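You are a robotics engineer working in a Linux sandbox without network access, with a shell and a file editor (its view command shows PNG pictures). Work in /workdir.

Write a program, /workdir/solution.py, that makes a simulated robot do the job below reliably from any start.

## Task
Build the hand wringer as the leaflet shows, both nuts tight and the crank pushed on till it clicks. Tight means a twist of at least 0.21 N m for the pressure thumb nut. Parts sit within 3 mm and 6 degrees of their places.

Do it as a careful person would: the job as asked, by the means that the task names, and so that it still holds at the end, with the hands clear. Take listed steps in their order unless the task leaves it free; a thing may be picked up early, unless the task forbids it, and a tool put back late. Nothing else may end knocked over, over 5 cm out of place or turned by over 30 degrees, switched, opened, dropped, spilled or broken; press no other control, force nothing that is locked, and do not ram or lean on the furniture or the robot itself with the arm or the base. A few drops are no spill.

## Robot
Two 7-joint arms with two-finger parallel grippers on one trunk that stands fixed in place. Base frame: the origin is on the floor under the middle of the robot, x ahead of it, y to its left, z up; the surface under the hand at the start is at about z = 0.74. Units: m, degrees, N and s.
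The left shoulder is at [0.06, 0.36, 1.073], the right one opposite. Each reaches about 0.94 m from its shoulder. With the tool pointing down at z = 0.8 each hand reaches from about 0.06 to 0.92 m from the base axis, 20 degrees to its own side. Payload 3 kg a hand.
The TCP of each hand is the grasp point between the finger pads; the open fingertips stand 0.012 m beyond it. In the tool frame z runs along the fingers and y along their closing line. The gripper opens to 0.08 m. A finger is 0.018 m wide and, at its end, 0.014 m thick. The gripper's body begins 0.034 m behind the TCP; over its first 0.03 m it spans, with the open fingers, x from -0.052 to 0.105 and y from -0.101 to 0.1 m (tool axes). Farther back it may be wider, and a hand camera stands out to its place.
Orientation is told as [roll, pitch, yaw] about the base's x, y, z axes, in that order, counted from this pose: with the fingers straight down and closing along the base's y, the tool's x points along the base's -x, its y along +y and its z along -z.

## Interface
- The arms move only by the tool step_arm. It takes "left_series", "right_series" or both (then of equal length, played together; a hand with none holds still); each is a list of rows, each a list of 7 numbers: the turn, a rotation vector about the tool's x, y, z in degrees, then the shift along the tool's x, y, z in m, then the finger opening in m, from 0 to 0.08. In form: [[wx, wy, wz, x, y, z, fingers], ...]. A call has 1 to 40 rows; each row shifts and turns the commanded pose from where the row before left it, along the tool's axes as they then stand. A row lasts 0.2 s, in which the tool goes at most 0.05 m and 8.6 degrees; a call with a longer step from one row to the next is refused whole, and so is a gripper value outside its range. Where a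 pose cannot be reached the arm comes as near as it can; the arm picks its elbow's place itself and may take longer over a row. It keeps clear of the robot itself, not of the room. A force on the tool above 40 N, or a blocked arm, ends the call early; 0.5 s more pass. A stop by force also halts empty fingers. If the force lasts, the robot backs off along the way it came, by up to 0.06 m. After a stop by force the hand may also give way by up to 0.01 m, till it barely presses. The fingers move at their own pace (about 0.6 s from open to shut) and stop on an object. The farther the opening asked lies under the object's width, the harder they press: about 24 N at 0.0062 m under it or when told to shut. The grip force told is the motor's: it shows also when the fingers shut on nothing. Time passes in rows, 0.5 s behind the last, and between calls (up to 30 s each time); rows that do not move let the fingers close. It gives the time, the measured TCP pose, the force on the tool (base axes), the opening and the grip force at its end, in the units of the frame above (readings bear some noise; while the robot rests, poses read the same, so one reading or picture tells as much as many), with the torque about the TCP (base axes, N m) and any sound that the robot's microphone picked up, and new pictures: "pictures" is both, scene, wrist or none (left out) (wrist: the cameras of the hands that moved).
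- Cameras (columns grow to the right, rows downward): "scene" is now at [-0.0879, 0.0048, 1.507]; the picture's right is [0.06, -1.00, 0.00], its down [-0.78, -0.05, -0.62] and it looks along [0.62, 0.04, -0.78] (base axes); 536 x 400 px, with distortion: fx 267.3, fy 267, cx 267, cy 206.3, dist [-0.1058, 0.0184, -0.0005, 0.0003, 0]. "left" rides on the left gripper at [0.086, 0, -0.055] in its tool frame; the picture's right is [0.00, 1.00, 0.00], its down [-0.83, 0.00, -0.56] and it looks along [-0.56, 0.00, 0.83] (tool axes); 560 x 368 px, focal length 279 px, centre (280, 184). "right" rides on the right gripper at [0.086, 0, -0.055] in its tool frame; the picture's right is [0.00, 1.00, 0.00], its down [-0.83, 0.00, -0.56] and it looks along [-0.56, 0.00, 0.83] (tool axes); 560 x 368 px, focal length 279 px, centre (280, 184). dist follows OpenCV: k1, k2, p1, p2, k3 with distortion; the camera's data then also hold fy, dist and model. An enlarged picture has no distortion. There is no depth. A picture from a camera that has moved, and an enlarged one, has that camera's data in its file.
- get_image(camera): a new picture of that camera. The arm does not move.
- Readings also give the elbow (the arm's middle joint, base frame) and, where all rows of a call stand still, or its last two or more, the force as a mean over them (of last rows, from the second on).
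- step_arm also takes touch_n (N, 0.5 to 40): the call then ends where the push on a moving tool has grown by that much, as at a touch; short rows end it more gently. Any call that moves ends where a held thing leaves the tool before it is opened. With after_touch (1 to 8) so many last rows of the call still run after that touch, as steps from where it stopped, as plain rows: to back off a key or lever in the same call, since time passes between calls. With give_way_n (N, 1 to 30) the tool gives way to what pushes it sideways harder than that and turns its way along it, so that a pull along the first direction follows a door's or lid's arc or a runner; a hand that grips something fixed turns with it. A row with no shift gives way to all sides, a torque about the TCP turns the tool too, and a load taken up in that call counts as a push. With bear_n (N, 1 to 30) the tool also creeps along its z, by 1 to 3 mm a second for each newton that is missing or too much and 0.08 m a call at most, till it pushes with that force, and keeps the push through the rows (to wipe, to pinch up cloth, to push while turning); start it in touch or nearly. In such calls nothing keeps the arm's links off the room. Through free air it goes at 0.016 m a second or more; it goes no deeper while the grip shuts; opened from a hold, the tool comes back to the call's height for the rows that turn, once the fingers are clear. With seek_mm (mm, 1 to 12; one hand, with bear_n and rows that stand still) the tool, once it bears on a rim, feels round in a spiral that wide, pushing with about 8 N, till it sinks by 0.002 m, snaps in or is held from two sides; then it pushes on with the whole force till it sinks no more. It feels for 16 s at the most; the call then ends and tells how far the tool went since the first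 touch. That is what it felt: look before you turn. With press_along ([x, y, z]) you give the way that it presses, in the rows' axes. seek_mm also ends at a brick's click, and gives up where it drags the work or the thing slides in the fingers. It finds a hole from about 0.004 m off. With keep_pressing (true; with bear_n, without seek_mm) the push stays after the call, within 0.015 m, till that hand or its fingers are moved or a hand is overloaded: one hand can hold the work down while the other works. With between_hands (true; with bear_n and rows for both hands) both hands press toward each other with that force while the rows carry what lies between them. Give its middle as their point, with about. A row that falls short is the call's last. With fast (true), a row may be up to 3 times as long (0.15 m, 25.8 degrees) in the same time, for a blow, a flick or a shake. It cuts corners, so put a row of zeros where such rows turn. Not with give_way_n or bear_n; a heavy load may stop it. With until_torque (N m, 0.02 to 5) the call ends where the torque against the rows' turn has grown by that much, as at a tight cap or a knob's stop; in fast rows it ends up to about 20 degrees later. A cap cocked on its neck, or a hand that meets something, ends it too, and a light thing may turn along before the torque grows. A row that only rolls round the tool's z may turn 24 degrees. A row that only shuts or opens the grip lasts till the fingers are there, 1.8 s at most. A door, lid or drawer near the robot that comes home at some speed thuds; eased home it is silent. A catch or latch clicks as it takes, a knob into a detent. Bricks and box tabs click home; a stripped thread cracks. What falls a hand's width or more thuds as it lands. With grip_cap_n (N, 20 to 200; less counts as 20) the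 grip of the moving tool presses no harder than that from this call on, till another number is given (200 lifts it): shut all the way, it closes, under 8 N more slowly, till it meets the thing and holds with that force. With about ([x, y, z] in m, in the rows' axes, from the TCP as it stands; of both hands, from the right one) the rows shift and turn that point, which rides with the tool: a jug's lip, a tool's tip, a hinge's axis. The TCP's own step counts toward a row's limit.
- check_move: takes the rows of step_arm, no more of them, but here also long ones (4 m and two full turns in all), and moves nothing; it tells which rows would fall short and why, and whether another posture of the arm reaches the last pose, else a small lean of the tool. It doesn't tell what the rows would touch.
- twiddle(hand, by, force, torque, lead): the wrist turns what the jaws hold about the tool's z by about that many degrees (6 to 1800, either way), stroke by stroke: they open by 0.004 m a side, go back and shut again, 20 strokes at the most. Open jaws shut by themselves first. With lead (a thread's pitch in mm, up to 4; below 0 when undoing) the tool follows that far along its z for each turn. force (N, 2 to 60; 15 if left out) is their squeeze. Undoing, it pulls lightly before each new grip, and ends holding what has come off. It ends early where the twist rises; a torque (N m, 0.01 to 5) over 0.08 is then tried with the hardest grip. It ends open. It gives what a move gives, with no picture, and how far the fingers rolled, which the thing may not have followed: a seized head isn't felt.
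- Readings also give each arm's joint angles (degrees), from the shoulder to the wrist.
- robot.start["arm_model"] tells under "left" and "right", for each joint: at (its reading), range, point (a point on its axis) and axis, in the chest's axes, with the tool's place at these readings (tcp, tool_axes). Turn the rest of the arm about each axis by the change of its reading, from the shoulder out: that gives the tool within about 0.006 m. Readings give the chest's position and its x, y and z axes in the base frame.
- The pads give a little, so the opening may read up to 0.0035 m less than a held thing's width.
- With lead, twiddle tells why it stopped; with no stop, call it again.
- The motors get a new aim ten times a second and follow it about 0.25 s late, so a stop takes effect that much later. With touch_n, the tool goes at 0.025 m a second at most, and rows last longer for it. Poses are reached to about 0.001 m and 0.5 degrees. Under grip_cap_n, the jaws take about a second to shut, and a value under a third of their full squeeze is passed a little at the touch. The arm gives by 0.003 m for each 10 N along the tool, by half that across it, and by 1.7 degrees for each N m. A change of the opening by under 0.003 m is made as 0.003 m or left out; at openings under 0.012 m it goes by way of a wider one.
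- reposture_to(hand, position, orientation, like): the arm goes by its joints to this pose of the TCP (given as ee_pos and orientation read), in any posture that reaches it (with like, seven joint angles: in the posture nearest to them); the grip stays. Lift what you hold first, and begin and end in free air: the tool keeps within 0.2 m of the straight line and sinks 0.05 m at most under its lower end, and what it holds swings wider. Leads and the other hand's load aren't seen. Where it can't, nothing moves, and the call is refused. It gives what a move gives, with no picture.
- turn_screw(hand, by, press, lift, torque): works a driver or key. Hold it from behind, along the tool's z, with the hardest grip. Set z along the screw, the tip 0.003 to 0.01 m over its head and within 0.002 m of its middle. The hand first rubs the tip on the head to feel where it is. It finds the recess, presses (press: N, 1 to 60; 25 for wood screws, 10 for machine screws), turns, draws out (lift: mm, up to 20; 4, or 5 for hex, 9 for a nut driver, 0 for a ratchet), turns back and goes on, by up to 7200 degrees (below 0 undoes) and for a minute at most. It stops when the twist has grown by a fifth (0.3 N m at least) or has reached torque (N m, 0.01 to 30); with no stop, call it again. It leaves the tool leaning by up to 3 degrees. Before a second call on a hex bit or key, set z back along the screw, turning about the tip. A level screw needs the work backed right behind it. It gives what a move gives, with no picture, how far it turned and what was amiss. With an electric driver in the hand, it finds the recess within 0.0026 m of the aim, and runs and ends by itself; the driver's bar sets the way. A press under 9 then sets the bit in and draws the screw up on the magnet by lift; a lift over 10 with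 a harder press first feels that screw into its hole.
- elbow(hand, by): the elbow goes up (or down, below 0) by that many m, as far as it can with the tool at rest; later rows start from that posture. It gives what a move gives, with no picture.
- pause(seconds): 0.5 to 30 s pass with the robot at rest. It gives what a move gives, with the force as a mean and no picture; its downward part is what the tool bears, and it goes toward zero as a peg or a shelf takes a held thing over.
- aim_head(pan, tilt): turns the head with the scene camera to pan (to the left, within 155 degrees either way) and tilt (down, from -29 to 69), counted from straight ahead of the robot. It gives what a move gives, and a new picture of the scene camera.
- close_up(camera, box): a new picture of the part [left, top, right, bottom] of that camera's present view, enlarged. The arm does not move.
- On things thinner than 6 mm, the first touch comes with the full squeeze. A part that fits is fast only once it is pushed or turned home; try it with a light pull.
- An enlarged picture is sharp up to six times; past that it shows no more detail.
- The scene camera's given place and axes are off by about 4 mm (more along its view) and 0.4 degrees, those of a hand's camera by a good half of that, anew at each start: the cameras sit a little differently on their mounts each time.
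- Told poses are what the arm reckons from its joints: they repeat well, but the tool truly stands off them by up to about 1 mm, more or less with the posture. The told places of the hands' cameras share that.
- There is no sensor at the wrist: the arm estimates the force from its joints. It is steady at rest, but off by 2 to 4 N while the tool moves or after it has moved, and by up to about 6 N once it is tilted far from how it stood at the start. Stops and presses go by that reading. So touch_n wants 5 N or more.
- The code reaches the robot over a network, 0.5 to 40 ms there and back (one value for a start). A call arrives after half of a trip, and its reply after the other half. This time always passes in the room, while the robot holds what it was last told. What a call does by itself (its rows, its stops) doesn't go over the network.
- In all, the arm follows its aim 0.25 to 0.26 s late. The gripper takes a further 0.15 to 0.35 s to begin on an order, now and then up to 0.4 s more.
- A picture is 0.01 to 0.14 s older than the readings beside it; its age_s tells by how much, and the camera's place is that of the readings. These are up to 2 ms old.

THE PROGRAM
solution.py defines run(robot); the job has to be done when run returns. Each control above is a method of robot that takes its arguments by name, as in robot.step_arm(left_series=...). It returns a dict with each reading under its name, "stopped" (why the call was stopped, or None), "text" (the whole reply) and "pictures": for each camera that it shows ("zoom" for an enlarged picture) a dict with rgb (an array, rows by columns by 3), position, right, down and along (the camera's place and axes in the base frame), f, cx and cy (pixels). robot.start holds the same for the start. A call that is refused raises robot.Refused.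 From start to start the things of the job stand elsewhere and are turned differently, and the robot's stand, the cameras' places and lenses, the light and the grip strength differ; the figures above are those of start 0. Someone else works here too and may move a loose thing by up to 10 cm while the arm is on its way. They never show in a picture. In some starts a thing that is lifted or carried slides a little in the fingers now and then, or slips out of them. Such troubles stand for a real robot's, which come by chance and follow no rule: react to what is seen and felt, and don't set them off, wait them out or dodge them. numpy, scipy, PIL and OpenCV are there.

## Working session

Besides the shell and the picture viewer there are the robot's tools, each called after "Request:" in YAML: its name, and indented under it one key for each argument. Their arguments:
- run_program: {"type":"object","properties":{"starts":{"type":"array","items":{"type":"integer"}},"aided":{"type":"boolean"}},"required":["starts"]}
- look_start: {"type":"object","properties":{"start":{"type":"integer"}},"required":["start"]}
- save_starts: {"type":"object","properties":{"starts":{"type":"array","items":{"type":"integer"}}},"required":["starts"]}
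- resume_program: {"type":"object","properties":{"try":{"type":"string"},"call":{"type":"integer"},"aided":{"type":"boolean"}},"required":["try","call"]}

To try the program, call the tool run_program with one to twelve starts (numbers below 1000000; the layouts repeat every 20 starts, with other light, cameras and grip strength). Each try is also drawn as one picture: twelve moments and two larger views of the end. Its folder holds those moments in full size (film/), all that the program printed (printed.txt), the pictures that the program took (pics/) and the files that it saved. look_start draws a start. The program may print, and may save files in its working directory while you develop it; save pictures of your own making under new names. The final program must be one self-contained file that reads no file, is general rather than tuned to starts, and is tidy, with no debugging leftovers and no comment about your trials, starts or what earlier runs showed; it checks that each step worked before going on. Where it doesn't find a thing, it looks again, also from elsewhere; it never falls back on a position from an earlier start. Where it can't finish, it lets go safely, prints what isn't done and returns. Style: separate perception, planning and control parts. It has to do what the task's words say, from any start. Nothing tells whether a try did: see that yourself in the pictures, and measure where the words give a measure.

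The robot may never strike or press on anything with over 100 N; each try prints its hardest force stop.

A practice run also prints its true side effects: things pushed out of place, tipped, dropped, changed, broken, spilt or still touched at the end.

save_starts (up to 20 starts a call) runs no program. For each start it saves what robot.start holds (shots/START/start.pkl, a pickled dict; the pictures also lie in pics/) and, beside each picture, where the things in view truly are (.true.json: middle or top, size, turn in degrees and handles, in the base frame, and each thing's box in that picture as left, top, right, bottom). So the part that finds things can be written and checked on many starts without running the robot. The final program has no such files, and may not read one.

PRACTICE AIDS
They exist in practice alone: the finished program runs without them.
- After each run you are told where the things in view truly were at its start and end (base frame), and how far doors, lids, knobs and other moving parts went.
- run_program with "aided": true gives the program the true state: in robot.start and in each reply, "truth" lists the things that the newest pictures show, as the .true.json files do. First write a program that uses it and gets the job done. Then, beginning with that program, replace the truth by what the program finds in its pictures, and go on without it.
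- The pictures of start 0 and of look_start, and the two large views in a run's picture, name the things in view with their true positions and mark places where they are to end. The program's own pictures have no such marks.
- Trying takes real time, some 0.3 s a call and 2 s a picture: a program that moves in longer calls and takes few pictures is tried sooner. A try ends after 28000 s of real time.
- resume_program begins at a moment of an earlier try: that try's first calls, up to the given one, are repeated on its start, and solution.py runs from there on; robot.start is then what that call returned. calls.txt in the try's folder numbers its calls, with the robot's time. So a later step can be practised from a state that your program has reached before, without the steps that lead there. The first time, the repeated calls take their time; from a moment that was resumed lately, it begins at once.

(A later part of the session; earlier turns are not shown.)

Request:
run_program:
  starts: [40,41,42,43,44,45,46,47]

```text
start 40: the program ran to its end; ended at 616 s after 523 calls; force stops 1, the hardest at 40 N; side effects: none; picture: runs/013_start40/film.png
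truly, at the start (base frame, m): wringer bed middle [0.501, 0.084, 0.815], turned -77.0 degrees; lower bearing block middle [0.753, 0.445, 0.759], turned -84.0 degrees; middle bearing block middle [0.448, 0.343, 0.767], turned -90.0 degrees; top bearing block middle [0.448, 0.399, 0.758], turned -90.0 degrees; rubber buffer middle [0.39, 0.268, 0.755], turned -165.0 degrees; lower bearing block middle [0.378, 0.05, 0.759], turned 113.0 degrees; middle bearing block middle [0.448, -0.203, 0.767], turned -90.0 degrees; top bearing block middle [0.448, -0.259, 0.758], turned -90.0 degrees; rubber buffer middle [0.448, -0.315, 0.755], turned -90.0 degrees; drip tray middle [0.535, -0.184, 0.756], turned -90.0 degrees; cream drive roller middle [0.614, -0.24, 0.767], turned 0.0 degrees; red top roller middle [0.614, 0.38, 0.767], turned 0.0 degrees; top bar middle [0.535, 0.38, 0.755], turned -90.0 degrees; pressure thumb nut middle [0.352, 0.153, 0.747], turned 81.0 degrees; pressure thumb nut middle [0.347, -0.023, 0.747], turned 77.0 degrees; crank middle [0.534, -0.325, 0.759], turned 67.0 degrees
truly, at the end (base frame, m): wringer bed middle [0.501, 0.084, 0.815], turned -77.0 degrees; lower bearing block middle [0.479, 0.179, 0.779], turned -77.0 degrees; middle bearing block middle [0.479, 0.179, 0.816], turned -77.0 degrees; top bearing block middle [0.478, 0.179, 0.843], turned -78.0 degrees; rubber buffer middle [0.395, 0.266, 0.755], turned -165.0 degrees; lower bearing block middle [0.523, -0.012, 0.779], turned 103.0 degrees; middle bearing block middle [0.523, -0.012, 0.816], turned -77.0 degrees; top bearing block middle [0.522, -0.012, 0.846], turned -77.0 degrees; rubber buffer middle [0.446, -0.315, 0.755], turned -90.0 degrees; drip tray middle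 [0.501, 0.085, 0.767], turned -77.0 degrees; cream drive roller middle [0.502, 0.076, 0.797], turned 13.0 degrees; red top roller middle [0.5, 0.083, 0.834], turned 13.0 degrees; top bar middle [0.535, 0.38, 0.755], turned -90.0 degrees; pressure thumb nut middle [0.352, 0.153, 0.747], turned 81.0 degrees; pressure thumb nut middle [0.347, -0.023, 0.747], turned 77.0 degrees; crank middle [0.535, -0.325, 0.759], turned 66.0 degrees
Stopped: the right arm fell short. Not fitted: rubber buffer, rubber buffer, top bar, thumb nut, thumb nut, crank
The hands could not be drawn clear: the right arm fell short.
cpu 62 troubles 17

start 41: the program ran to its end; ended at 1255 s after 996 calls; force stops 1, the hardest at 40 N; side effects: none; picture: runs/013_start41/film.png
truly, at the start (base frame, m): wringer bed middle [0.644, 0.195, 0.815], turned -106.0 degrees; lower bearing block middle [0.468, 0.109, 0.759], turned 179.0 degrees; middle bearing block middle [0.549, 0.465, 0.767], turned -90.0 degrees; top bearing block middle [0.549, 0.521, 0.758], turned -90.0 degrees; rubber buffer middle [0.442, 0.525, 0.752], turned 35.0 degrees; lower bearing block middle [0.493, 0.301, 0.759], turned 6.0 degrees; middle bearing block middle [0.553, -0.101, 0.767], turned -90.0 degrees; top bearing block middle [0.554, -0.157, 0.758], turned -90.0 degrees; rubber buffer middle [0.577, -0.24, 0.755], turned 162.0 degrees; drip tray middle [0.64, -0.081, 0.756], turned -90.0 degrees; cream drive roller middle [0.72, -0.137, 0.767], turned 0.0 degrees; red top roller middle [0.715, 0.5, 0.767], turned 0.0 degrees; top bar middle [0.636, 0.501, 0.755], turned -90.0 degrees; pressure thumb nut middle [0.431, 0.42, 0.747], turned -9.0 degrees; pressure thumb nut middle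 [0.548, 0.032, 0.747], turned -32.0 degrees; crank middle [0.641, -0.222, 0.759], turned 67.0 degrees
truly, at the end (base frame, m): wringer bed middle [0.645, 0.196, 0.815], turned -106.0 degrees; rubber buffer middle [0.439, 0.54, 0.752], turned 39.0 degrees; lower bearing block middle [0.62, 0.101, 0.779], turned 75.0 degrees; middle bearing block middle [0.619, 0.101, 0.816], turned -106.0 degrees; top bearing block middle [0.619, 0.101, 0.843], turned 74.0 degrees; rubber buffer middle [0.62, 0.062, 0.757], turned 7.0 degrees; drip tray middle [0.645, 0.195, 0.767], turned -106.0 degrees; cream drive roller middle [0.643, 0.187, 0.797], turned -16.0 degrees; red top roller middle [0.645, 0.195, 0.834], turned -15.0 degrees; pressure thumb nut middle [0.548, 0.032, 0.747], turned -32.0 degrees; crank middle [0.641, -0.222, 0.759], turned 67.0 degrees
Stopped: the bed does not show under the hand. Not fitted: rubber buffer, rubber buffer, top bar, thumb nut, thumb nut, crank
cpu 88 troubles 24

start 42: the program ran to its end; ended at 171 s after 149 calls; force stops 0; side effects: none; picture: runs/013_start42/film.png
truly, at the start (base frame, m): wringer bed middle [0.69, 0.041, 0.815], turned -6.0 degrees; lower bearing block middle [0.526, 0.276, 0.759], turned -23.0 degrees; middle bearing block middle [0.648, 0.293, 0.767], turned -90.0 degrees; top bearing block middle [0.669, 0.38, 0.758], turned 44.0 degrees; rubber buffer middle [0.596, 0.422, 0.755], turned -144.0 degrees; lower bearing block middle [0.821, -0.102, 0.759], turned 61.0 degrees; middle bearing block middle [0.648, -0.253, 0.767], turned -90.0 degrees; top bearing block middle [0.673, -0.316, 0.758], turned 12.0 degrees; rubber buffer middle [0.648, -0.365, 0.755], turned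 -90.0 degrees; drip tray middle [0.735, -0.234, 0.756], turned -90.0 degrees; cream drive roller middle [0.814, -0.29, 0.767], turned 0.0 degrees; red top roller middle [0.814, 0.33, 0.767], turned 0.0 degrees; top bar middle [0.735, 0.33, 0.755], turned -90.0 degrees; pressure thumb nut middle [0.54, 0.351, 0.749], turned -118.0 degrees; pressure thumb nut middle [0.624, -0.469, 0.747], turned 10.0 degrees; crank middle [0.734, -0.375, 0.759], turned 67.0 degrees
truly, at the end (base frame, m): wringer bed middle [0.69, 0.041, 0.815], turned -6.0 degrees; lower bearing block middle [0.592, 0.051, 0.779], turned -6.0 degrees; middle bearing block middle [0.648, 0.293, 0.767], turned -90.0 degrees; top bearing block middle [0.669, 0.38, 0.758], turned 44.0 degrees; rubber buffer middle [0.596, 0.422, 0.755], turned -144.0 degrees; lower bearing block middle [0.786, 0.03, 0.779], turned 174.0 degrees; middle bearing block middle [0.648, -0.253, 0.767], turned -90.0 degrees; top bearing block middle [0.673, -0.316, 0.758], turned 12.0 degrees; rubber buffer middle [0.648, -0.365, 0.755], turned -90.0 degrees; drip tray middle [0.76, -0.251, 0.756], turned -89.0 degrees; cream drive roller middle [0.814, -0.291, 0.767], turned 0.0 degrees; red top roller middle [0.814, 0.33, 0.767], turned 0.0 degrees; top bar middle [0.735, 0.33, 0.755], turned -90.0 degrees; pressure thumb nut middle [0.54, 0.351, 0.749], turned -118.0 degrees; pressure thumb nut middle [0.624, -0.469, 0.747], turned 10.0 degrees; crank middle [0.734, -0.375, 0.759], turned 67.0 degrees
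Stopped: no grasp takes the drip tray to its place. Not fitted: drip tray, cream drive roller, middle bearing block, middle bearing block, red top roller, top bearing block, top bearing block, rubber buffer, rubber buffer, top bar, thumb nut, thumb nut, crank
cpu 31 troubles 8

start 43: the program did not end by itself; ended at 58 s after 68 calls; force stops 0; side effects: none; picture: runs/013_start43/film.png
truly, at the start (base frame, m): wringer bed middle [0.547, 0.094, 0.815], turned 100.0 degrees; lower bearing block middle [0.36, 0.519, 0.768], turned -76.0 degrees; middle bearing block middle [0.442, 0.374, 0.767], turned -12.0 degrees; top bearing block middle [0.448, 0.449, 0.758], turned -90.0 degrees; rubber buffer middle [0.338, 0.228, 0.746], turned 137.0 degrees; lower bearing block middle [0.389, -0.308, 0.768], turned -143.0 degrees; middle bearing block middle [0.452, -0.161, 0.767], turned -87.0 degrees; top bearing block middle [0.455, -0.216, 0.758], turned -87.0 degrees; rubber buffer middle [0.457, -0.272, 0.755], turned -87.0 degrees; drip tray middle [0.538, -0.138, 0.756], turned -87.0 degrees; cream drive roller middle [0.62, -0.19, 0.767], turned 3.0 degrees; red top roller middle [0.614, 0.43, 0.767], turned 0.0 degrees; top bar middle [0.535, 0.43, 0.755], turned -90.0 degrees; pressure thumb nut middle [0.489, 0.277, 0.747], turned 25.0 degrees; pressure thumb nut middle [0.335, 0.1, 0.747], turned -20.0 degrees; crank middle [0.544, -0.278, 0.759], turned 69.0 degrees
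truly, at the end (base frame, m): wringer bed middle [0.547, 0.094, 0.815], turned 100.0 degrees; lower bearing block middle [0.36, 0.519, 0.768], turned -76.0 degrees; middle bearing block middle [0.442, 0.374, 0.767], turned -12.0 degrees; top bearing block middle [0.448, 0.449, 0.758], turned -90.0 degrees; rubber buffer middle [0.338, 0.228, 0.746], turned 137.0 degrees; lower bearing block middle [0.389, -0.308, 0.768], turned -143.0 degrees; middle bearing block middle [0.452, -0.161, 0.767], turned -87.0 degrees; top bearing block middle [0.455, -0.216, 0.758], turned -87.0 degrees; rubber buffer middle [0.457, -0.272, 0.755], turned -87.0 degrees; drip tray middle [0.538, -0.138, 0.756], turned -87.0 degrees; cream drive roller middle [0.62, -0.19, 0.767], turned 3.0 degrees; red top roller middle [0.614, 0.43, 0.767], turned 0.0 degrees; top bar middle [0.535, 0.43, 0.755], turned -90.0 degrees; pressure thumb nut middle [0.489, 0.277, 0.747], turned 25.0 degrees; pressure thumb nut middle [0.335, 0.1, 0.747], turned -20.0 degrees; crank middle [0.544, -0.278, 0.759], turned 69.0 degrees

start 44: the program ran to its end; ended at 1069 s after 794 calls; force stops 0; side effects: none; picture: runs/013_start44/film.png
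truly, at the start (base frame, m): wringer bed middle [0.566, 0.051, 0.815], turned 137.0 degrees; lower bearing block middle [0.447, 0.5, 0.768], turned -130.0 degrees; middle bearing block middle [0.473, 0.335, 0.767], turned -58.0 degrees; top bearing block middle [0.461, 0.412, 0.758], turned -18.0 degrees; rubber buffer middle [0.394, 0.118, 0.746], turned -81.0 degrees; lower bearing block middle [0.428, -0.378, 0.766], turned 138.0 degrees; middle bearing block middle [0.446, -0.203, 0.767], turned -90.0 degrees; top bearing block middle [0.446, -0.259, 0.758], turned -90.0 degrees; rubber buffer middle [0.447, -0.315, 0.755], turned -90.0 degrees; drip tray middle [0.533, -0.183, 0.756], turned -90.0 degrees; cream drive roller middle [0.613, -0.239, 0.767], turned 0.0 degrees; red top roller middle [0.621, 0.389, 0.767], turned 5.0 degrees; top bar middle [0.542, 0.382, 0.755], turned -85.0 degrees; pressure thumb nut middle [0.376, 0.046, 0.747], turned 156.0 degrees; pressure thumb nut middle [0.345, -0.004, 0.747], turned 93.0 degrees; crank middle [0.533, -0.324, 0.759], turned 67.0 degrees
truly, at the end (base frame, m): wringer bed middle [0.566, 0.051, 0.815], turned 137.0 degrees; lower bearing block middle [0.638, -0.016, 0.779], turned 137.0 degrees; middle bearing block middle [0.495, 0.119, 0.816], turned 137.0 degrees; top bearing block middle [0.495, 0.118, 0.843], turned -43.0 degrees; rubber buffer middle [0.388, 0.117, 0.746], turned -83.0 degrees; lower bearing block middle [0.495, 0.119, 0.779], turned 137.0 degrees; middle bearing block middle [0.638, -0.016, 0.816], turned -43.0 degrees; top bearing block middle [0.638, -0.015, 0.843], turned -43.0 degrees; rubber buffer middle [0.419, -0.316, 0.755], turned -87.0 degrees; drip tray middle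 [0.566, 0.052, 0.767], turned 137.0 degrees; cream drive roller middle [0.561, 0.057, 0.797], turned -133.0 degrees; red top roller middle [0.567, 0.051, 0.834], turned 47.0 degrees; pressure thumb nut middle [0.376, 0.046, 0.747], turned 156.0 degrees; pressure thumb nut middle [0.345, -0.004, 0.747], turned 93.0 degrees; crank middle [0.534, -0.325, 0.759], turned 67.0 degrees; wringer bar board middle [0.508, 0.378, 0.747], turned -85.0 degrees
Stopped: the left arm fell short. Not fitted: rubber buffer, rubber buffer, top bar, thumb nut, thumb nut, crank
cpu 122 troubles 19

start 45: the program ran to its end; ended at 823 s after 636 calls; force stops 0; side effects: none; picture: runs/013_start45/film.png
truly, at the start (base frame, m): wringer bed middle [0.655, 0.16, 0.815], turned -167.0 degrees; lower bearing block middle [0.485, 0.333, 0.768], turned 90.0 degrees; middle bearing block middle [0.568, 0.414, 0.767], turned -87.0 degrees; top bearing block middle [0.566, 0.47, 0.758], turned -87.0 degrees; rubber buffer middle [0.568, 0.365, 0.755], turned -175.0 degrees; lower bearing block middle [0.555, -0.025, 0.749], turned 73.0 degrees; middle bearing block middle [0.551, -0.155, 0.767], turned -88.0 degrees; top bearing block middle [0.553, -0.211, 0.758], turned -88.0 degrees; rubber buffer middle [0.556, -0.267, 0.755], turned -88.0 degrees; drip tray middle [0.637, -0.132, 0.756], turned -88.0 degrees; cream drive roller middle [0.719, -0.185, 0.767], turned 2.0 degrees; red top roller middle [0.733, 0.458, 0.767], turned 3.0 degrees; top bar middle [0.654, 0.455, 0.755], turned -87.0 degrees; pressure thumb nut middle [0.467, 0.176, 0.747], turned 120.0 degrees; pressure thumb nut middle [0.494, 0.072, 0.747], turned -47.0 degrees; crank middle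 [0.643, -0.273, 0.759], turned 69.0 degrees
truly, at the end (base frame, m): wringer bed middle [0.655, 0.16, 0.815], turned -167.0 degrees; lower bearing block middle [0.559, 0.138, 0.779], turned 13.0 degrees; middle bearing block middle [0.568, 0.414, 0.767], turned -87.0 degrees; top bearing block middle [0.566, 0.47, 0.758], turned -87.0 degrees; rubber buffer middle [0.568, 0.365, 0.755], turned -175.0 degrees; lower bearing block middle [0.629, 0.022, 0.749], turned -143.0 degrees; middle bearing block middle [0.551, -0.155, 0.767], turned -88.0 degrees; top bearing block middle [0.553, -0.211, 0.758], turned -88.0 degrees; rubber buffer middle [0.556, -0.267, 0.755], turned -88.0 degrees; drip tray middle [0.637, -0.132, 0.756], turned -88.0 degrees; cream drive roller middle [0.719, -0.185, 0.767], turned 2.0 degrees; red top roller middle [0.733, 0.458, 0.767], turned 3.0 degrees; top bar middle [0.654, 0.455, 0.755], turned -87.0 degrees; pressure thumb nut middle [0.467, 0.176, 0.747], turned 120.0 degrees; pressure thumb nut middle [0.494, 0.072, 0.747], turned -47.0 degrees; crank middle [0.643, -0.273, 0.759], turned 69.0 degrees
Stopped: the left arm fell short. Not fitted: lower bearing block, drip tray, cream drive roller, middle bearing block, middle bearing block, red top roller, top bearing block, top bearing block, rubber buffer, rubber buffer, top bar, thumb nut, thumb nut, crank
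cpu 77 troubles 15

start 46: the program ran to its end; ended at 407 s after 351 calls; force stops 0; side effects: none; picture: runs/013_start46/film.png
truly, at the start (base frame, m): wringer bed middle [0.675, 0.045, 0.815], turned 179.0 degrees; lower bearing block middle [0.62, 0.478, 0.764], turned -30.0 degrees; middle bearing block middle [0.598, 0.293, 0.767], turned -90.0 degrees; top bearing block middle [0.618, 0.343, 0.758], turned -123.0 degrees; rubber buffer middle [0.504, 0.076, 0.746], turned 43.0 degrees; lower bearing block middle [0.49, -0.356, 0.766], turned -51.0 degrees; middle bearing block middle [0.598, -0.253, 0.767], turned -90.0 degrees; top bearing block middle [0.598, -0.309, 0.758], turned -90.0 degrees; rubber buffer middle [0.598, -0.365, 0.755], turned -90.0 degrees; drip tray middle [0.685, -0.234, 0.756], turned -90.0 degrees; cream drive roller middle [0.764, -0.29, 0.767], turned 0.0 degrees; red top roller middle [0.764, 0.33, 0.767], turned 0.0 degrees; top bar middle [0.685, 0.33, 0.755], turned -90.0 degrees; pressure thumb nut middle [0.524, 0.363, 0.756], turned -47.0 degrees; pressure thumb nut middle [0.527, -0.184, 0.756], turned -86.0 degrees; crank middle [0.684, -0.375, 0.759], turned 67.0 degrees
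truly, at the end (base frame, m): wringer bed middle [0.675, 0.045, 0.815], turned 179.0 degrees; lower bearing block middle [0.619, 0.476, 0.765], turned -29.0 degrees; middle bearing block middle [0.598, 0.293, 0.767], turned -90.0 degrees; top bearing block middle [0.618, 0.343, 0.758], turned -123.0 degrees; rubber buffer middle [0.504, 0.076, 0.746], turned 43.0 degrees; lower bearing block middle [0.577, 0.047, 0.779], turned -1.0 degrees; middle bearing block middle [0.598, -0.253, 0.767], turned -90.0 degrees; top bearing block middle [0.598, -0.309, 0.758], turned -90.0 degrees; rubber buffer middle [0.598, -0.365, 0.755], turned -90.0 degrees; drip tray middle [0.685, -0.234, 0.756], turned -90.0 degrees; cream drive roller middle [0.764, -0.29, 0.767], turned 0.0 degrees; red top roller middle [0.764, 0.33, 0.767], turned 0.0 degrees; top bar middle [0.685, 0.33, 0.755], turned -90.0 degrees; pressure thumb nut middle [0.524, 0.363, 0.756], turned -47.0 degrees; pressure thumb nut middle [0.527, -0.184, 0.756], turned -86.0 degrees; crank middle [0.684, -0.375, 0.759], turned 67.0 degrees
Stopped: no camera gets a view of the lower bearing block. Not fitted: lower bearing block, drip tray, cream drive roller, middle bearing block, middle bearing block, red top roller, top bearing block, top bearing block, rubber buffer, rubber buffer, top bar, thumb nut, thumb nut, crank
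cpu 124 troubles 15

start 47: the program ran to its end; ended at 751 s after 606 calls; force stops 1, the hardest at 40 N; side effects: none; picture: runs/013_start47/film.png
truly, at the start (base frame, m): wringer bed middle [0.493, 0.019, 0.815], turned 101.0 degrees; lower bearing block middle [0.339, 0.46, 0.749], turned -163.0 degrees; middle bearing block middle [0.457, 0.329, 0.767], turned -94.0 degrees; top bearing block middle [0.479, 0.384, 0.758], turned -129.0 degrees; rubber buffer middle [0.382, 0.313, 0.755], turned 17.0 degrees; lower bearing block middle [0.389, -0.212, 0.768], turned -94.0 degrees; middle bearing block middle [0.448, -0.253, 0.767], turned -90.0 degrees; top bearing block middle [0.438, -0.33, 0.758], turned 95.0 degrees; rubber buffer middle [0.448, -0.365, 0.755], turned -90.0 degrees; drip tray middle [0.535, -0.234, 0.756], turned -90.0 degrees; cream drive roller middle [0.615, -0.29, 0.767], turned 0.0 degrees; red top roller middle [0.625, 0.356, 0.767], turned -4.0 degrees; top bar middle [0.546, 0.361, 0.755], turned -94.0 degrees; pressure thumb nut middle [0.368, -0.055, 0.747], turned -104.0 degrees; pressure thumb nut middle [0.427, -0.413, 0.756], turned 127.0 degrees; crank middle [0.535, -0.375, 0.759], turned 67.0 degrees
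truly, at the end (base frame, m): wringer bed middle [0.493, 0.019, 0.815], turned 101.0 degrees; lower bearing block middle [0.381, 0.175, 0.759], turned -74.0 degrees; middle bearing block middle [0.457, 0.329, 0.767], turned -94.0 degrees; lower bearing block middle [0.474, 0.116, 0.779], turned 102.0 degrees; middle bearing block middle [0.448, -0.253, 0.767], turned -90.0 degrees; top bearing block middle [0.438, -0.33, 0.758], turned 95.0 degrees; rubber buffer middle [0.448, -0.365, 0.755], turned -90.0 degrees; drip tray middle [0.535, -0.234, 0.756], turned -90.0 degrees; cream drive roller middle [0.615, -0.29, 0.767], turned 0.0 degrees; red top roller middle [0.625, 0.356, 0.767], turned -4.0 degrees; top bar middle [0.546, 0.361, 0.755], turned -94.0 degrees; pressure thumb nut middle [0.368, -0.055, 0.747], turned -104.0 degrees; pressure thumb nut middle [0.427, -0.413, 0.756], turned 127.0 degrees; crank middle [0.535, -0.375, 0.759], turned 67.0 degrees; wringer bar board middle [0.511, 0.363, 0.747], turned -94.0 degrees; wringer crank board middle [0.5, -0.29, 0.747], turned -90.0 degrees
Stopped: the right arm fell short. Not fitted: lower bearing block, drip tray, cream drive roller, middle bearing block, middle bearing block, red top roller, top bearing block, top bearing block, rubber buffer, rubber buffer, top bar, thumb nut, thumb nut, crank
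cpu 69 troubles 14
```

```bash
cd /workdir; wc -l src/*.py dev/*.py | tail -40; ls runs | tail -20; for s in 40 41; do echo == $s; grep -E "TROUBLE|WAY|SEATED|STOP|TEXT|mount" runs/013_start$s/log.txt | cut -c1-220 | head -70; done
```

```text
   174 src/00_geometry.py
   284 src/10_models.py
   287 src/20_vision.py
   273 src/30_finding.py
   350 src/40_planning.py
   204 src/50_control.py
   148 src/60_looking.py
   194 src/70_job.py
   106 dev/calib.py
    20 dev/crops.py
    89 dev/dbg.py
    11 dev/dbg0.py
    19 dev/e1.py
    21 dev/e2.py
     6 dev/e3.py
    26 dev/e_common.py
     7 dev/ed.py
    27 dev/ev_survey.py
    55 dev/lib.py
    14 dev/meas.py
    18 dev/mont.py
     1 dev/opt.py
    13 dev/showg.py
    33 dev/t_plan.py
    20 dev/why.py
    54 dev/x_base.py
  2454 total
010_start0
011_start20
011_start21
011_start22
011_start23
011_start24
011_start25
011_start26
011_start27
011_start28
011_start29
012_start0
013_start40
013_start41
013_start42
013_start43
013_start44
013_start45
013_start46
013_start47
== 40
[35 t25 c5] mount left [ 0.34  0.5  -1.31 -0.28  0.1   0.16] bed [501.07  85.86 739.97] 103.21
[48 t44 c6] mount right [-0.65 -0.08 -0.89 -0.24 -0.1  -0.18] bed [502.32  84.64 739.99] 103.2
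[54 t58 c13] WAY lowbl end -1.0 direct left pick [0.75 0.45 0.78] yaw 6 lean 0 open 0.038 w 0.018 cost 0.5 end [0.48 0.18 0.8 ] yaw 13 lean 0 open 0.038 cost 0.5
[79 t92 c17]   k022 SEATED lowbl s=0.79 [ 0.62  0.31 -1.02 -0.17  0.8  -0.29]
[86 t101 c19] WAY lowbl end 1.0 direct right pick [0.38 0.05 0.78] yaw 24 lean 0 open 0.038 w 0.018 cost 0.5 end [ 0.52 -0.01  0.8 ] yaw 13 lean 0 open 0.038 cost 0.5
[112 t134 c20]   k031 SEATED lowbl s=0.79 [-0.74  1.68 -1.38  0.76  0.04 -0.33]
[118 t140 c21] WAY dritr end 0.0 direct right pick [ 0.54 -0.18  0.77] yaw 90 lean 15 open 0.076 w 0.056 cost 0.7 end [0.5  0.09 0.78] yaw 103 lean 15 open 0.076 cost 0.8
[143 t167 c22]   k040 SEATED dritr s=0.81 [-0.41  0.42  1.19 -0.08 -0.16 -0.51]
[148 t172 c23] WAY crero end 0.0 direct right pick [ 0.62 -0.22  0.77] yaw 90 lean 15 open 0.056 w 0.036 cost 0.8 end [0.5  0.09 0.8 ] yaw 103 lean 15 open 0.056 cost 0.9
[173 t201 c25]   k049 SEATED crero s=0.82 [-0.43 -1.    0.58  0.    0.11  0.09]
[179 t208 c26] WAY midbl end -1.0 direct left pick [0.45 0.34 0.78] yaw 0 lean 0 open 0.038 w 0.018 cost 0.2 end [0.48 0.18 0.83] yaw 13 lean 0 open 0.038 cost 0.3
[204 t240 c27]   k058 SEATED midbl s=0.82 [ 0.58  0.05 -0.03 -0.05  0.21 -0.11]
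[210 t247 c28] WAY midbl end 1.0 direct right pick [ 0.45 -0.2   0.79] yaw 0 lean 0 open 0.038 w 0.018 cost 0.2 end [ 0.52 -0.01  0.83] yaw 13 lean 0 open 0.038 cost 0.3
[235 t277 c29]   k067 SEATED midbl s=0.78 [ 0.11  0.27 -0.03  0.18  0.06  0.31]
[241 t285 c30] WAY redro end 0.0 direct left pick [0.62 0.37 0.77] yaw -90 lean 15 open 0.056 w 0.036 cost 0.9 end [0.5  0.08 0.84] yaw -77 lean 15 open 0.056 cost 0.8
[265 t312 c31]   k076 SEATED redro s=0.84 [ 1.65  0.11  4.62  0.   -0.78  0.05]
[265 t312 c31] TROUBLE in advance : the red top roller does not sit in its place
[270 t315 c31] WAY redro end 0.0 direct left pick [0.5  0.08 0.84] yaw -77 lean 14 open 0.056 w 0.036 cost 0.8 end [0.5  0.08 0.84] yaw -77 lean 15 open 0.056 cost 0.8
[295 t340 c33]   k085 SEATED redro s=0.81 [ 0.55 -0.47  1.6  -0.    0.12  0.21]
[301 t348 c35] WAY topbl end -1.0 direct left pick [0.45 0.4  0.77] yaw 0 lean 0 open 0.038 w 0.018 cost 0.2 end [0.48 0.18 0.85] yaw 13 lean 0 open 0.030 cost 0.3
[325 t377 c36]   k094 SEATED topbl s=0.93 [ 0.89  0.26 -0.54  0.4   0.4  -0.32]
[331 t385 c38] WAY topbl end 1.0 direct right pick [ 0.45 -0.26  0.77] yaw 0 lean 0 open 0.038 w 0.018 cost 0.2 end [ 0.52 -0.01  0.85] yaw 13 lean 0 open 0.030 cost 0.3
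[355 t415 c39]   k103 SEATED topbl s=0.85 [ 0.33  0.13  1.73  0.01  0.66 -0.02]
[361 t421 c41] WAY rubbu end 1.0 direct right pick [ 0.45 -0.31  0.76] yaw 0 lean 0 open 0.038 w 0.018 cost 0.3 end [ 0.52 -0.01  0.87] yaw 13 lean 0 open 0.038 cost 0.5
[403 t464 c44] TROUBLE in advance : the rubber buffer does not go into its place
[415 t483 c46] WAY rubbu end 1.0 direct right pick [0.39 0.27 0.76] yaw 105 lean 0 open 0.038 w 0.018 cost 0.5 end [ 0.52 -0.01  0.87] yaw 14 lean 0 open 0.038 cost 0.5
[458 t529 c49] TROUBLE in advance : the rubber buffer does not go into its place
[470 t546 c50] WAY rubbu end 1.0 direct right pick [0.39 0.27 0.76] yaw 105 lean 0 open 0.038 w 0.018 cost 0.5 end [ 0.52 -0.01  0.87] yaw 13 lean 0 open 0.038 cost 0.5
[503 t583 c53]   STOP stopped in row 9 (right hand): the force on the tool passed its limit at 40 N (the readings are from after the stop); the commanded pose is now the measured one
[503 t583 c53] TROUBLE in advance : the right arm was stopped: stopped in row 9 (right hand): the force on the tool passed its limit at 40 N (the readings are from after the stop); the commanded pose is now the measured 
[505 t588 c53]   TEXT right hand out of reach, approached as far as the arm can: row 14 (row 14: the arm would meet the other arm; short by 0.009 m and 2.0 degrees)
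[510 t598 c53]   TEXT right hand out of reach, approached as far as the arm can: row 3 (row 3: the arm would meet the other arm; short by 0.021 m and 0.0 degrees)
[510 t598 c53] TROUBLE in advance : the right arm fell short
[511 t599 c54]   TEXT right hand out of reach, approached as far as the arm can: row 1 (row 1: the arm would meet the other arm; short by 0.012 m and 0.0 degrees)
[511 t599 c54] TROUBLE in advance : the right arm fell short
[512 t601 c55]   TEXT right hand out of reach, approached as far as the arm can: row 1 (row 1: the arm would meet the other arm; short by 0.013 m and 0.0 degrees)
[512 t601 c55] TROUBLE in advance : the right arm fell short
[513 t602 c55]   TEXT right hand out of reach, approached as far as the arm can: row 1 (row 1: the arm would meet the other arm; short by 0.013 m and 0.0 degrees)
[513 t602 c55] TROUBLE in advance : the right arm fell short
[514 t604 c56]   TEXT right hand out of reach, approached as far as the arm can: row 1 (row 1: the arm would meet the other arm; short by 0.013 m and 0.0 degrees)
[514 t604 c56] TROUBLE in advance : the right arm fell short
[515 t605 c57]   TEXT right hand out of reach, approached as far as the arm can: row 1 (row 1: the arm would meet the other arm; short by 0.013 m and 0.0 degrees)
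[515 t605 c57] TROUBLE in advance : the right arm fell short
[516 t606 c58]   TEXT right hand out of reach, approached as far as the arm can: row 1 (row 1: the arm would meet the other arm; short by 0.013 m and 0.0 degrees)
[516 t606 c58] TROUBLE in advance : the right arm fell short
[517 t608 c58]   TEXT right hand out of reach, approached as far as the arm can: row 1 (row 1: the arm would meet the other arm; short by 0.013 m and 0.0 degrees)
[517 t608 c58] TROUBLE in advance : the right arm fell short
[518 t609 c59]   TEXT right hand out of reach, approached as far as the arm can: row 1 (row 1: the arm would meet the other arm; short by 0.013 m and 0.0 degrees)
[518 t609 c59] TROUBLE in advance : the right arm fell short
[519 t611 c60]   TEXT right hand out of reach, approached as far as the arm can: row 1 (row 1: the arm would meet the other arm; short by 0.013 m and 0.0 degrees)
[519 t611 c60] TROUBLE in advance : the right arm fell short
[520 t612 c61]   TEXT right hand out of reach, approached as far as the arm can: row 1 (row 1: the arm would meet the other arm; short by 0.013 m and 0.0 degrees)
[520 t612 c61] TROUBLE in advance : the right arm fell short
[521 t614 c61]   TEXT right hand out of reach, approached as far as the arm can: row 1 (row 1: the arm would meet the other arm; short by 0.013 m and 0.0 degrees)
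[521 t614 c61] TROUBLE in advance : the right arm fell short
[522 t615 c62]   TEXT right hand out of reach, approached as far as the arm can: row 1 (row 1: the arm would meet the other arm; short by 0.013 m and 0.0 degrees)
[522 t615 c62] TROUBLE in advance : the right arm fell short
[523 t616 c62]   TEXT right hand out of reach, approached as far as the arm can: row 1 (row 1: the arm would meet the other arm; short by 0.013 m and 0.0 degrees)
== 41
[35 t26 c5] mount left [ 0.22  0.28  2.12 -0.19 -0.28  0.01] bed [645.55 193.86 740.06] 73.68
[52 t42 c6] mount right [-0.92 -1.24  1.92 -0.18 -0.23 -0.07] bed [644.17 193.84 740.06] 73.86
[59 t66 c18] WAY lowbl end -1.0 direct left pick [0.47 0.11 0.78] yaw -91 lean 0 open 0.038 w 0.018 cost 0.2 end [0.67 0.29 0.8 ] yaw -16 lean 0 open 0.038 cost 0.3
[93 t106 c20]   k026 SEATED lowbl s=0.86 [ 0.04 -0.03 -0.05  0.44  0.29  0.01]
[99 t112 c21] WAY lowbl end 1.0 direct left pick [0.49 0.3  0.78] yaw -85 lean 0 open 0.038 w 0.018 cost 0.3 end [0.62 0.1  0.8 ] yaw -16 lean 0 open 0.038 cost 0.5
[132 t154 c23]   k039 SEATED lowbl s=0.81 [-0.39  0.25  0.18  0.21  0.06  0.14]
[138 t159 c24] WAY dritr end 0.0 direct left pick [ 0.64 -0.09  0.77] yaw -90 lean 15 open 0.063 w 0.056 cost 1.2 end [0.64 0.19 0.78] yaw -106 lean 15 open 0.076 cost 0.8
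[163 t188 c26]   k048 SEATED dritr s=0.83 [ 0.91  0.13  0.43  0.35 -0.06 -0.05]
[169 t196 c27] WAY crero end 0.0 RELAY right pick [ 0.72 -0.12  0.77] yaw 90 lean 15 open 0.056 w 0.036 cost 0.9 end [0.51 0.19 0.76] yaw 110 lean 15 open 0.056 cost 0.9
[189 t227 c28] WAY crero end 0.0 direct left pick [0.51 0.17 0.76] yaw -70 lean 15 open 0.056 w 0.036 cost 0.8 end [0.64 0.19 0.8 ] yaw -106 lean 15 open 0.056 cost 0.9
[214 t256 c29]   k060 SEATED crero s=0.82 [ 0.01 -0.88  1.   -0.    0.22  0.03]
[220 t261 c30] WAY midbl end -1.0 direct left pick [0.55 0.46 0.79] yaw -1 lean 0 open 0.038 w 0.018 cost 0.2 end [0.67 0.29 0.83] yaw -16 lean 0 open 0.038 cost 0.3
[245 t290 c31]   k069 SEATED midbl s=0.85 [ 0.26  0.11  0.52  0.2   0.52 -0.09]
[251 t298 c32] WAY midbl end 1.0 direct right pick [ 0.55 -0.1   0.79] yaw 0 lean 0 open 0.038 w 0.018 cost 0.3 end [0.62 0.1  0.83] yaw 164 lean 0 open 0.038 cost 0.5
[263 t314 c32] TROUBLE in advance : the middle bearing block does not show between the fingers
[274 t330 c32] WAY midbl end 1.0 direct right pick [ 0.55 -0.1   0.79] yaw 0 lean 0 open 0.038 w 0.018 cost 0.3 end [0.62 0.1  0.83] yaw 164 lean 0 open 0.038 cost 0.5
[286 t346 c33] TROUBLE in advance : the middle bearing block does not show between the fingers
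[297 t363 c33] WAY midbl end 1.0 direct right pick [ 0.55 -0.1   0.78] yaw 0 lean 0 open 0.038 w 0.018 cost 0.3 end [0.62 0.1  0.83] yaw 164 lean 0 open 0.038 cost 0.5
[309 t379 c33] TROUBLE in advance : the middle bearing block does not show between the fingers
[320 t395 c34] WAY midbl end 1.0 direct right pick [ 0.55 -0.1   0.79] yaw -0 lean 0 open 0.038 w 0.018 cost 0.3 end [0.62 0.1  0.83] yaw 164 lean 0 open 0.038 cost 0.5
[332 t412 c34] TROUBLE in advance : the middle bearing block does not show between the fingers
[343 t429 c35] WAY midbl end 1.0 direct right pick [ 0.55 -0.1   0.78] yaw -0 lean 0 open 0.038 w 0.018 cost 0.3 end [0.62 0.1  0.83] yaw 164 lean 0 open 0.038 cost 0.5
[355 t446 c35] TROUBLE in advance : the middle bearing block does not show between the fingers
[366 t462 c35] WAY midbl end 1.0 direct right pick [ 0.55 -0.1   0.78] yaw -1 lean 0 open 0.038 w 0.018 cost 0.3 end [0.62 0.1  0.83] yaw 164 lean 0 open 0.038 cost 0.5
[378 t479 c36] TROUBLE in advance : the middle bearing block does not show between the fingers
[389 t495 c36] WAY midbl end 1.0 direct right pick [ 0.55 -0.1   0.78] yaw -1 lean 0 open 0.038 w 0.018 cost 0.3 end [0.62 0.1  0.83] yaw 164 lean 0 open 0.038 cost 0.5
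[401 t512 c37] TROUBLE in advance : the middle bearing block does not show between the fingers
[413 t532 c37] WAY midbl end 1.0 direct left pick [ 0.55 -0.1   0.79] yaw -1 lean 0 open 0.038 w 0.018 cost 0.5 end [0.62 0.1  0.83] yaw -16 lean 0 open 0.038 cost 0.3
[439 t565 c39]   k106 SEATED midbl s=0.86 [ 0.13 -0.55  0.55  0.36 -0.03 -0.37]
[444 t569 c39] WAY redro end 0.0 direct left pick [0.72 0.49 0.77] yaw -91 lean 15 open 0.056 w 0.036 cost 0.9 end [0.64 0.19 0.84] yaw -106 lean 15 open 0.056 cost 0.9
[468 t596 c41]   k115 SEATED redro s=0.85 [ 0.34 -0.29  1.86  0.    0.31  0.23]
[474 t603 c42] WAY topbl end -1.0 direct left pick [0.55 0.52 0.77] yaw -0 lean 0 open 0.038 w 0.018 cost 0.2 end [0.67 0.29 0.85] yaw -16 lean 0 open 0.030 cost 0.3
[498 t632 c44]   k124 SEATED topbl s=0.92 [ 1.08  0.23 -0.76  0.02  0.72  0.25]
[504 t641 c46] WAY topbl end 1.0 direct right pick [ 0.55 -0.16  0.77] yaw 0 lean 0 open 0.038 w 0.018 cost 0.3 end [0.62 0.1  0.85] yaw 164 lean 0 open 0.030 cost 0.5
[516 t658 c46] TROUBLE in advance : the top bearing block does not show between the fingers
[527 t674 c48] WAY topbl end 1.0 direct right pick [ 0.55 -0.16  0.77] yaw 1 lean 0 open 0.038 w 0.018 cost 0.3 end [0.62 0.1  0.85] yaw 164 lean 0 open 0.030 cost 0.5
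[551 t707 c50]   k137 SEATED topbl s=0.78 [-0.19 -0.64 -0.61 -0.59 -0.03  0.24]
[557 t713 c51] WAY rubbu end 1.0 direct right pick [ 0.58 -0.24  0.76] yaw 72 lean 0 open 0.038 w 0.018 cost 0.4 end [0.62 0.1  0.87] yaw 164 lean 0 open 0.038 cost 0.6
[599 t760 c54] TROUBLE in advance : the rubber buffer does not go into its place
[610 t775 c56] WAY rubbu end 1.0 direct right pick [ 0.58 -0.24  0.76] yaw 72 lean 0 open 0.038 w 0.018 cost 0.4 end [0.62 0.1  0.87] yaw 164 lean 0 open 0.038 cost 0.6
[652 t823 c58] TROUBLE in advance : the rubber buffer does not go into its place
[663 t838 c60] WAY rubbu end 1.0 direct right pick [ 0.58 -0.25  0.76] yaw 71 lean 0 open 0.038 w 0.018 cost 0.4 end [0.62 0.1  0.87] yaw 164 lean 0 open 0.038 cost 0.6
[690 t873 c62]   TEXT heard: thud
[695 t877 c62]   k188 SEATED rubbu s=0.17 None
[695 t877 c62] TROUBLE in advance : the rubber buffer does not sit in its place
[705 t893 c67] TROUBLE in advance : the rubber buffer is not where it was seen
[711 t901 c69] WAY rubbu end -1.0 direct left pick [0.44 0.52 0.76] yaw -55 lean 14 open 0.038 w 0.018 cost 2.0 end [0.66 0.29 0.87] yaw -9 lean 10 open 0.038 cost 1.3
[725 t917 c69]   STOP stopped in row 3 (left hand): the force on the tool passed its limit at 40 N (the readings are from after the stop); the commanded pose is now the measured one
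[725 t917 c69] TROUBLE in advance : the left arm was stopped: stopped in row 3 (left hand): the force on the tool passed its limit at 40 N (the readings are from after the stop); the commanded pose is now the measured on
[736 t930 c71] WAY rubbu end -1.0 direct left pick [0.44 0.52 0.76] yaw -55 lean 14 open 0.038 w 0.018 cost 2.0 end [0.65 0.29 0.87] yaw 2 lean 10 open 0.038 cost 1.3
[749 t946 c71] TROUBLE in advance : the bed does not show under the hand
[760 t961 c72] WAY rubbu end -1.0 direct left pick [0.44 0.53 0.76] yaw -55 lean 14 open 0.038 w 0.018 cost 2.0 end [0.65 0.29 0.87] yaw 2 lean 10 open 0.038 cost 1.3
[773 t977 c73] TROUBLE in advance : the bed does not show under the hand
[784 t991 c74] WAY rubbu end -1.0 direct left pick [0.44 0.53 0.76] yaw -54 lean 13 open 0.038 w 0.018 cost 1.9 end [0.65 0.29 0.87] yaw 2 lean 10 open 0.038 cost 1.3
[797 t1006 c74] TROUBLE in advance : the bed does not show under the hand
[808 t1020 c76] WAY rubbu end -1.0 direct left pick [0.44 0.53 0.76] yaw -54 lean 14 open 0.038 w 0.018 cost 1.9 end [0.65 0.29 0.87] yaw 2 lean 10 open 0.038 cost 1.3
[821 t1036 c76] TROUBLE in advance : the bed does not show under the hand
[832 t1050 c78] WAY rubbu end -1.0 direct left pick [0.44 0.53 0.76] yaw -53 lean 13 open 0.038 w 0.018 cost 1.8 end [0.65 0.29 0.87] yaw 2 lean 10 open 0.038 cost 1.3
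[845 t1066 c78] TROUBLE in advance : the bed does not show under the hand
[856 t1080 c80] WAY rubbu end -1.0 direct left pick [0.44 0.53 0.76] yaw -53 lean 13 open 0.038 w 0.018 cost 1.7 end [0.65 0.29 0.87] yaw 2 lean 10 open 0.038 cost 1.3
[869 t1095 c80] TROUBLE in advance : the bed does not show under the hand
[880 t1109 c81] WAY rubbu end -1.0 direct left pick [0.44 0.53 0.76] yaw -53 lean 12 open 0.038 w 0.018 cost 1.7 end [0.65 0.29 0.87] yaw 2 lean 10 open 0.038 cost 1.3
[893 t1124 c82] TROUBLE in advance : the bed does not show under the hand
[904 t1138 c83] WAY rubbu end -1.0 direct left pick [0.44 0.53 0.76] yaw -52 lean 12 open 0.038 w 0.018 cost 1.6 end [0.65 0.29 0.87] yaw 2 lean 10 open 0.038 cost 1.3
[917 t1154 c83] TROUBLE in advance : the bed does not show under the hand
[928 t1168 c84] WAY rubbu end -1.0 direct left pick [0.44 0.53 0.76] yaw -52 lean 12 open 0.030 w 0.018 cost 1.2 end [0.65 0.29 0.87] yaw 2 lean 10 open 0.038 cost 0.8
[941 t1183 c85] TROUBLE in advance : the bed does not show under the hand
[952 t1197 c86] WAY rubbu end -1.0 direct left pick [0.44 0.53 0.76] yaw -52 lean 12 open 0.030 w 0.018 cost 1.1 end [0.65 0.29 0.87] yaw 2 lean 10 open 0.038 cost 0.8
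[965 t1212 c86] TROUBLE in advance : the bed does not show under the hand
[976 t1226 c87] WAY rubbu end -1.0 direct left pick [0.44 0.54 0.76] yaw -51 lean 12 open 0.038 w 0.018 cost 1.6 end [0.65 0.29 0.87] yaw 2 lean 10 open 0.038 cost 1.3
```

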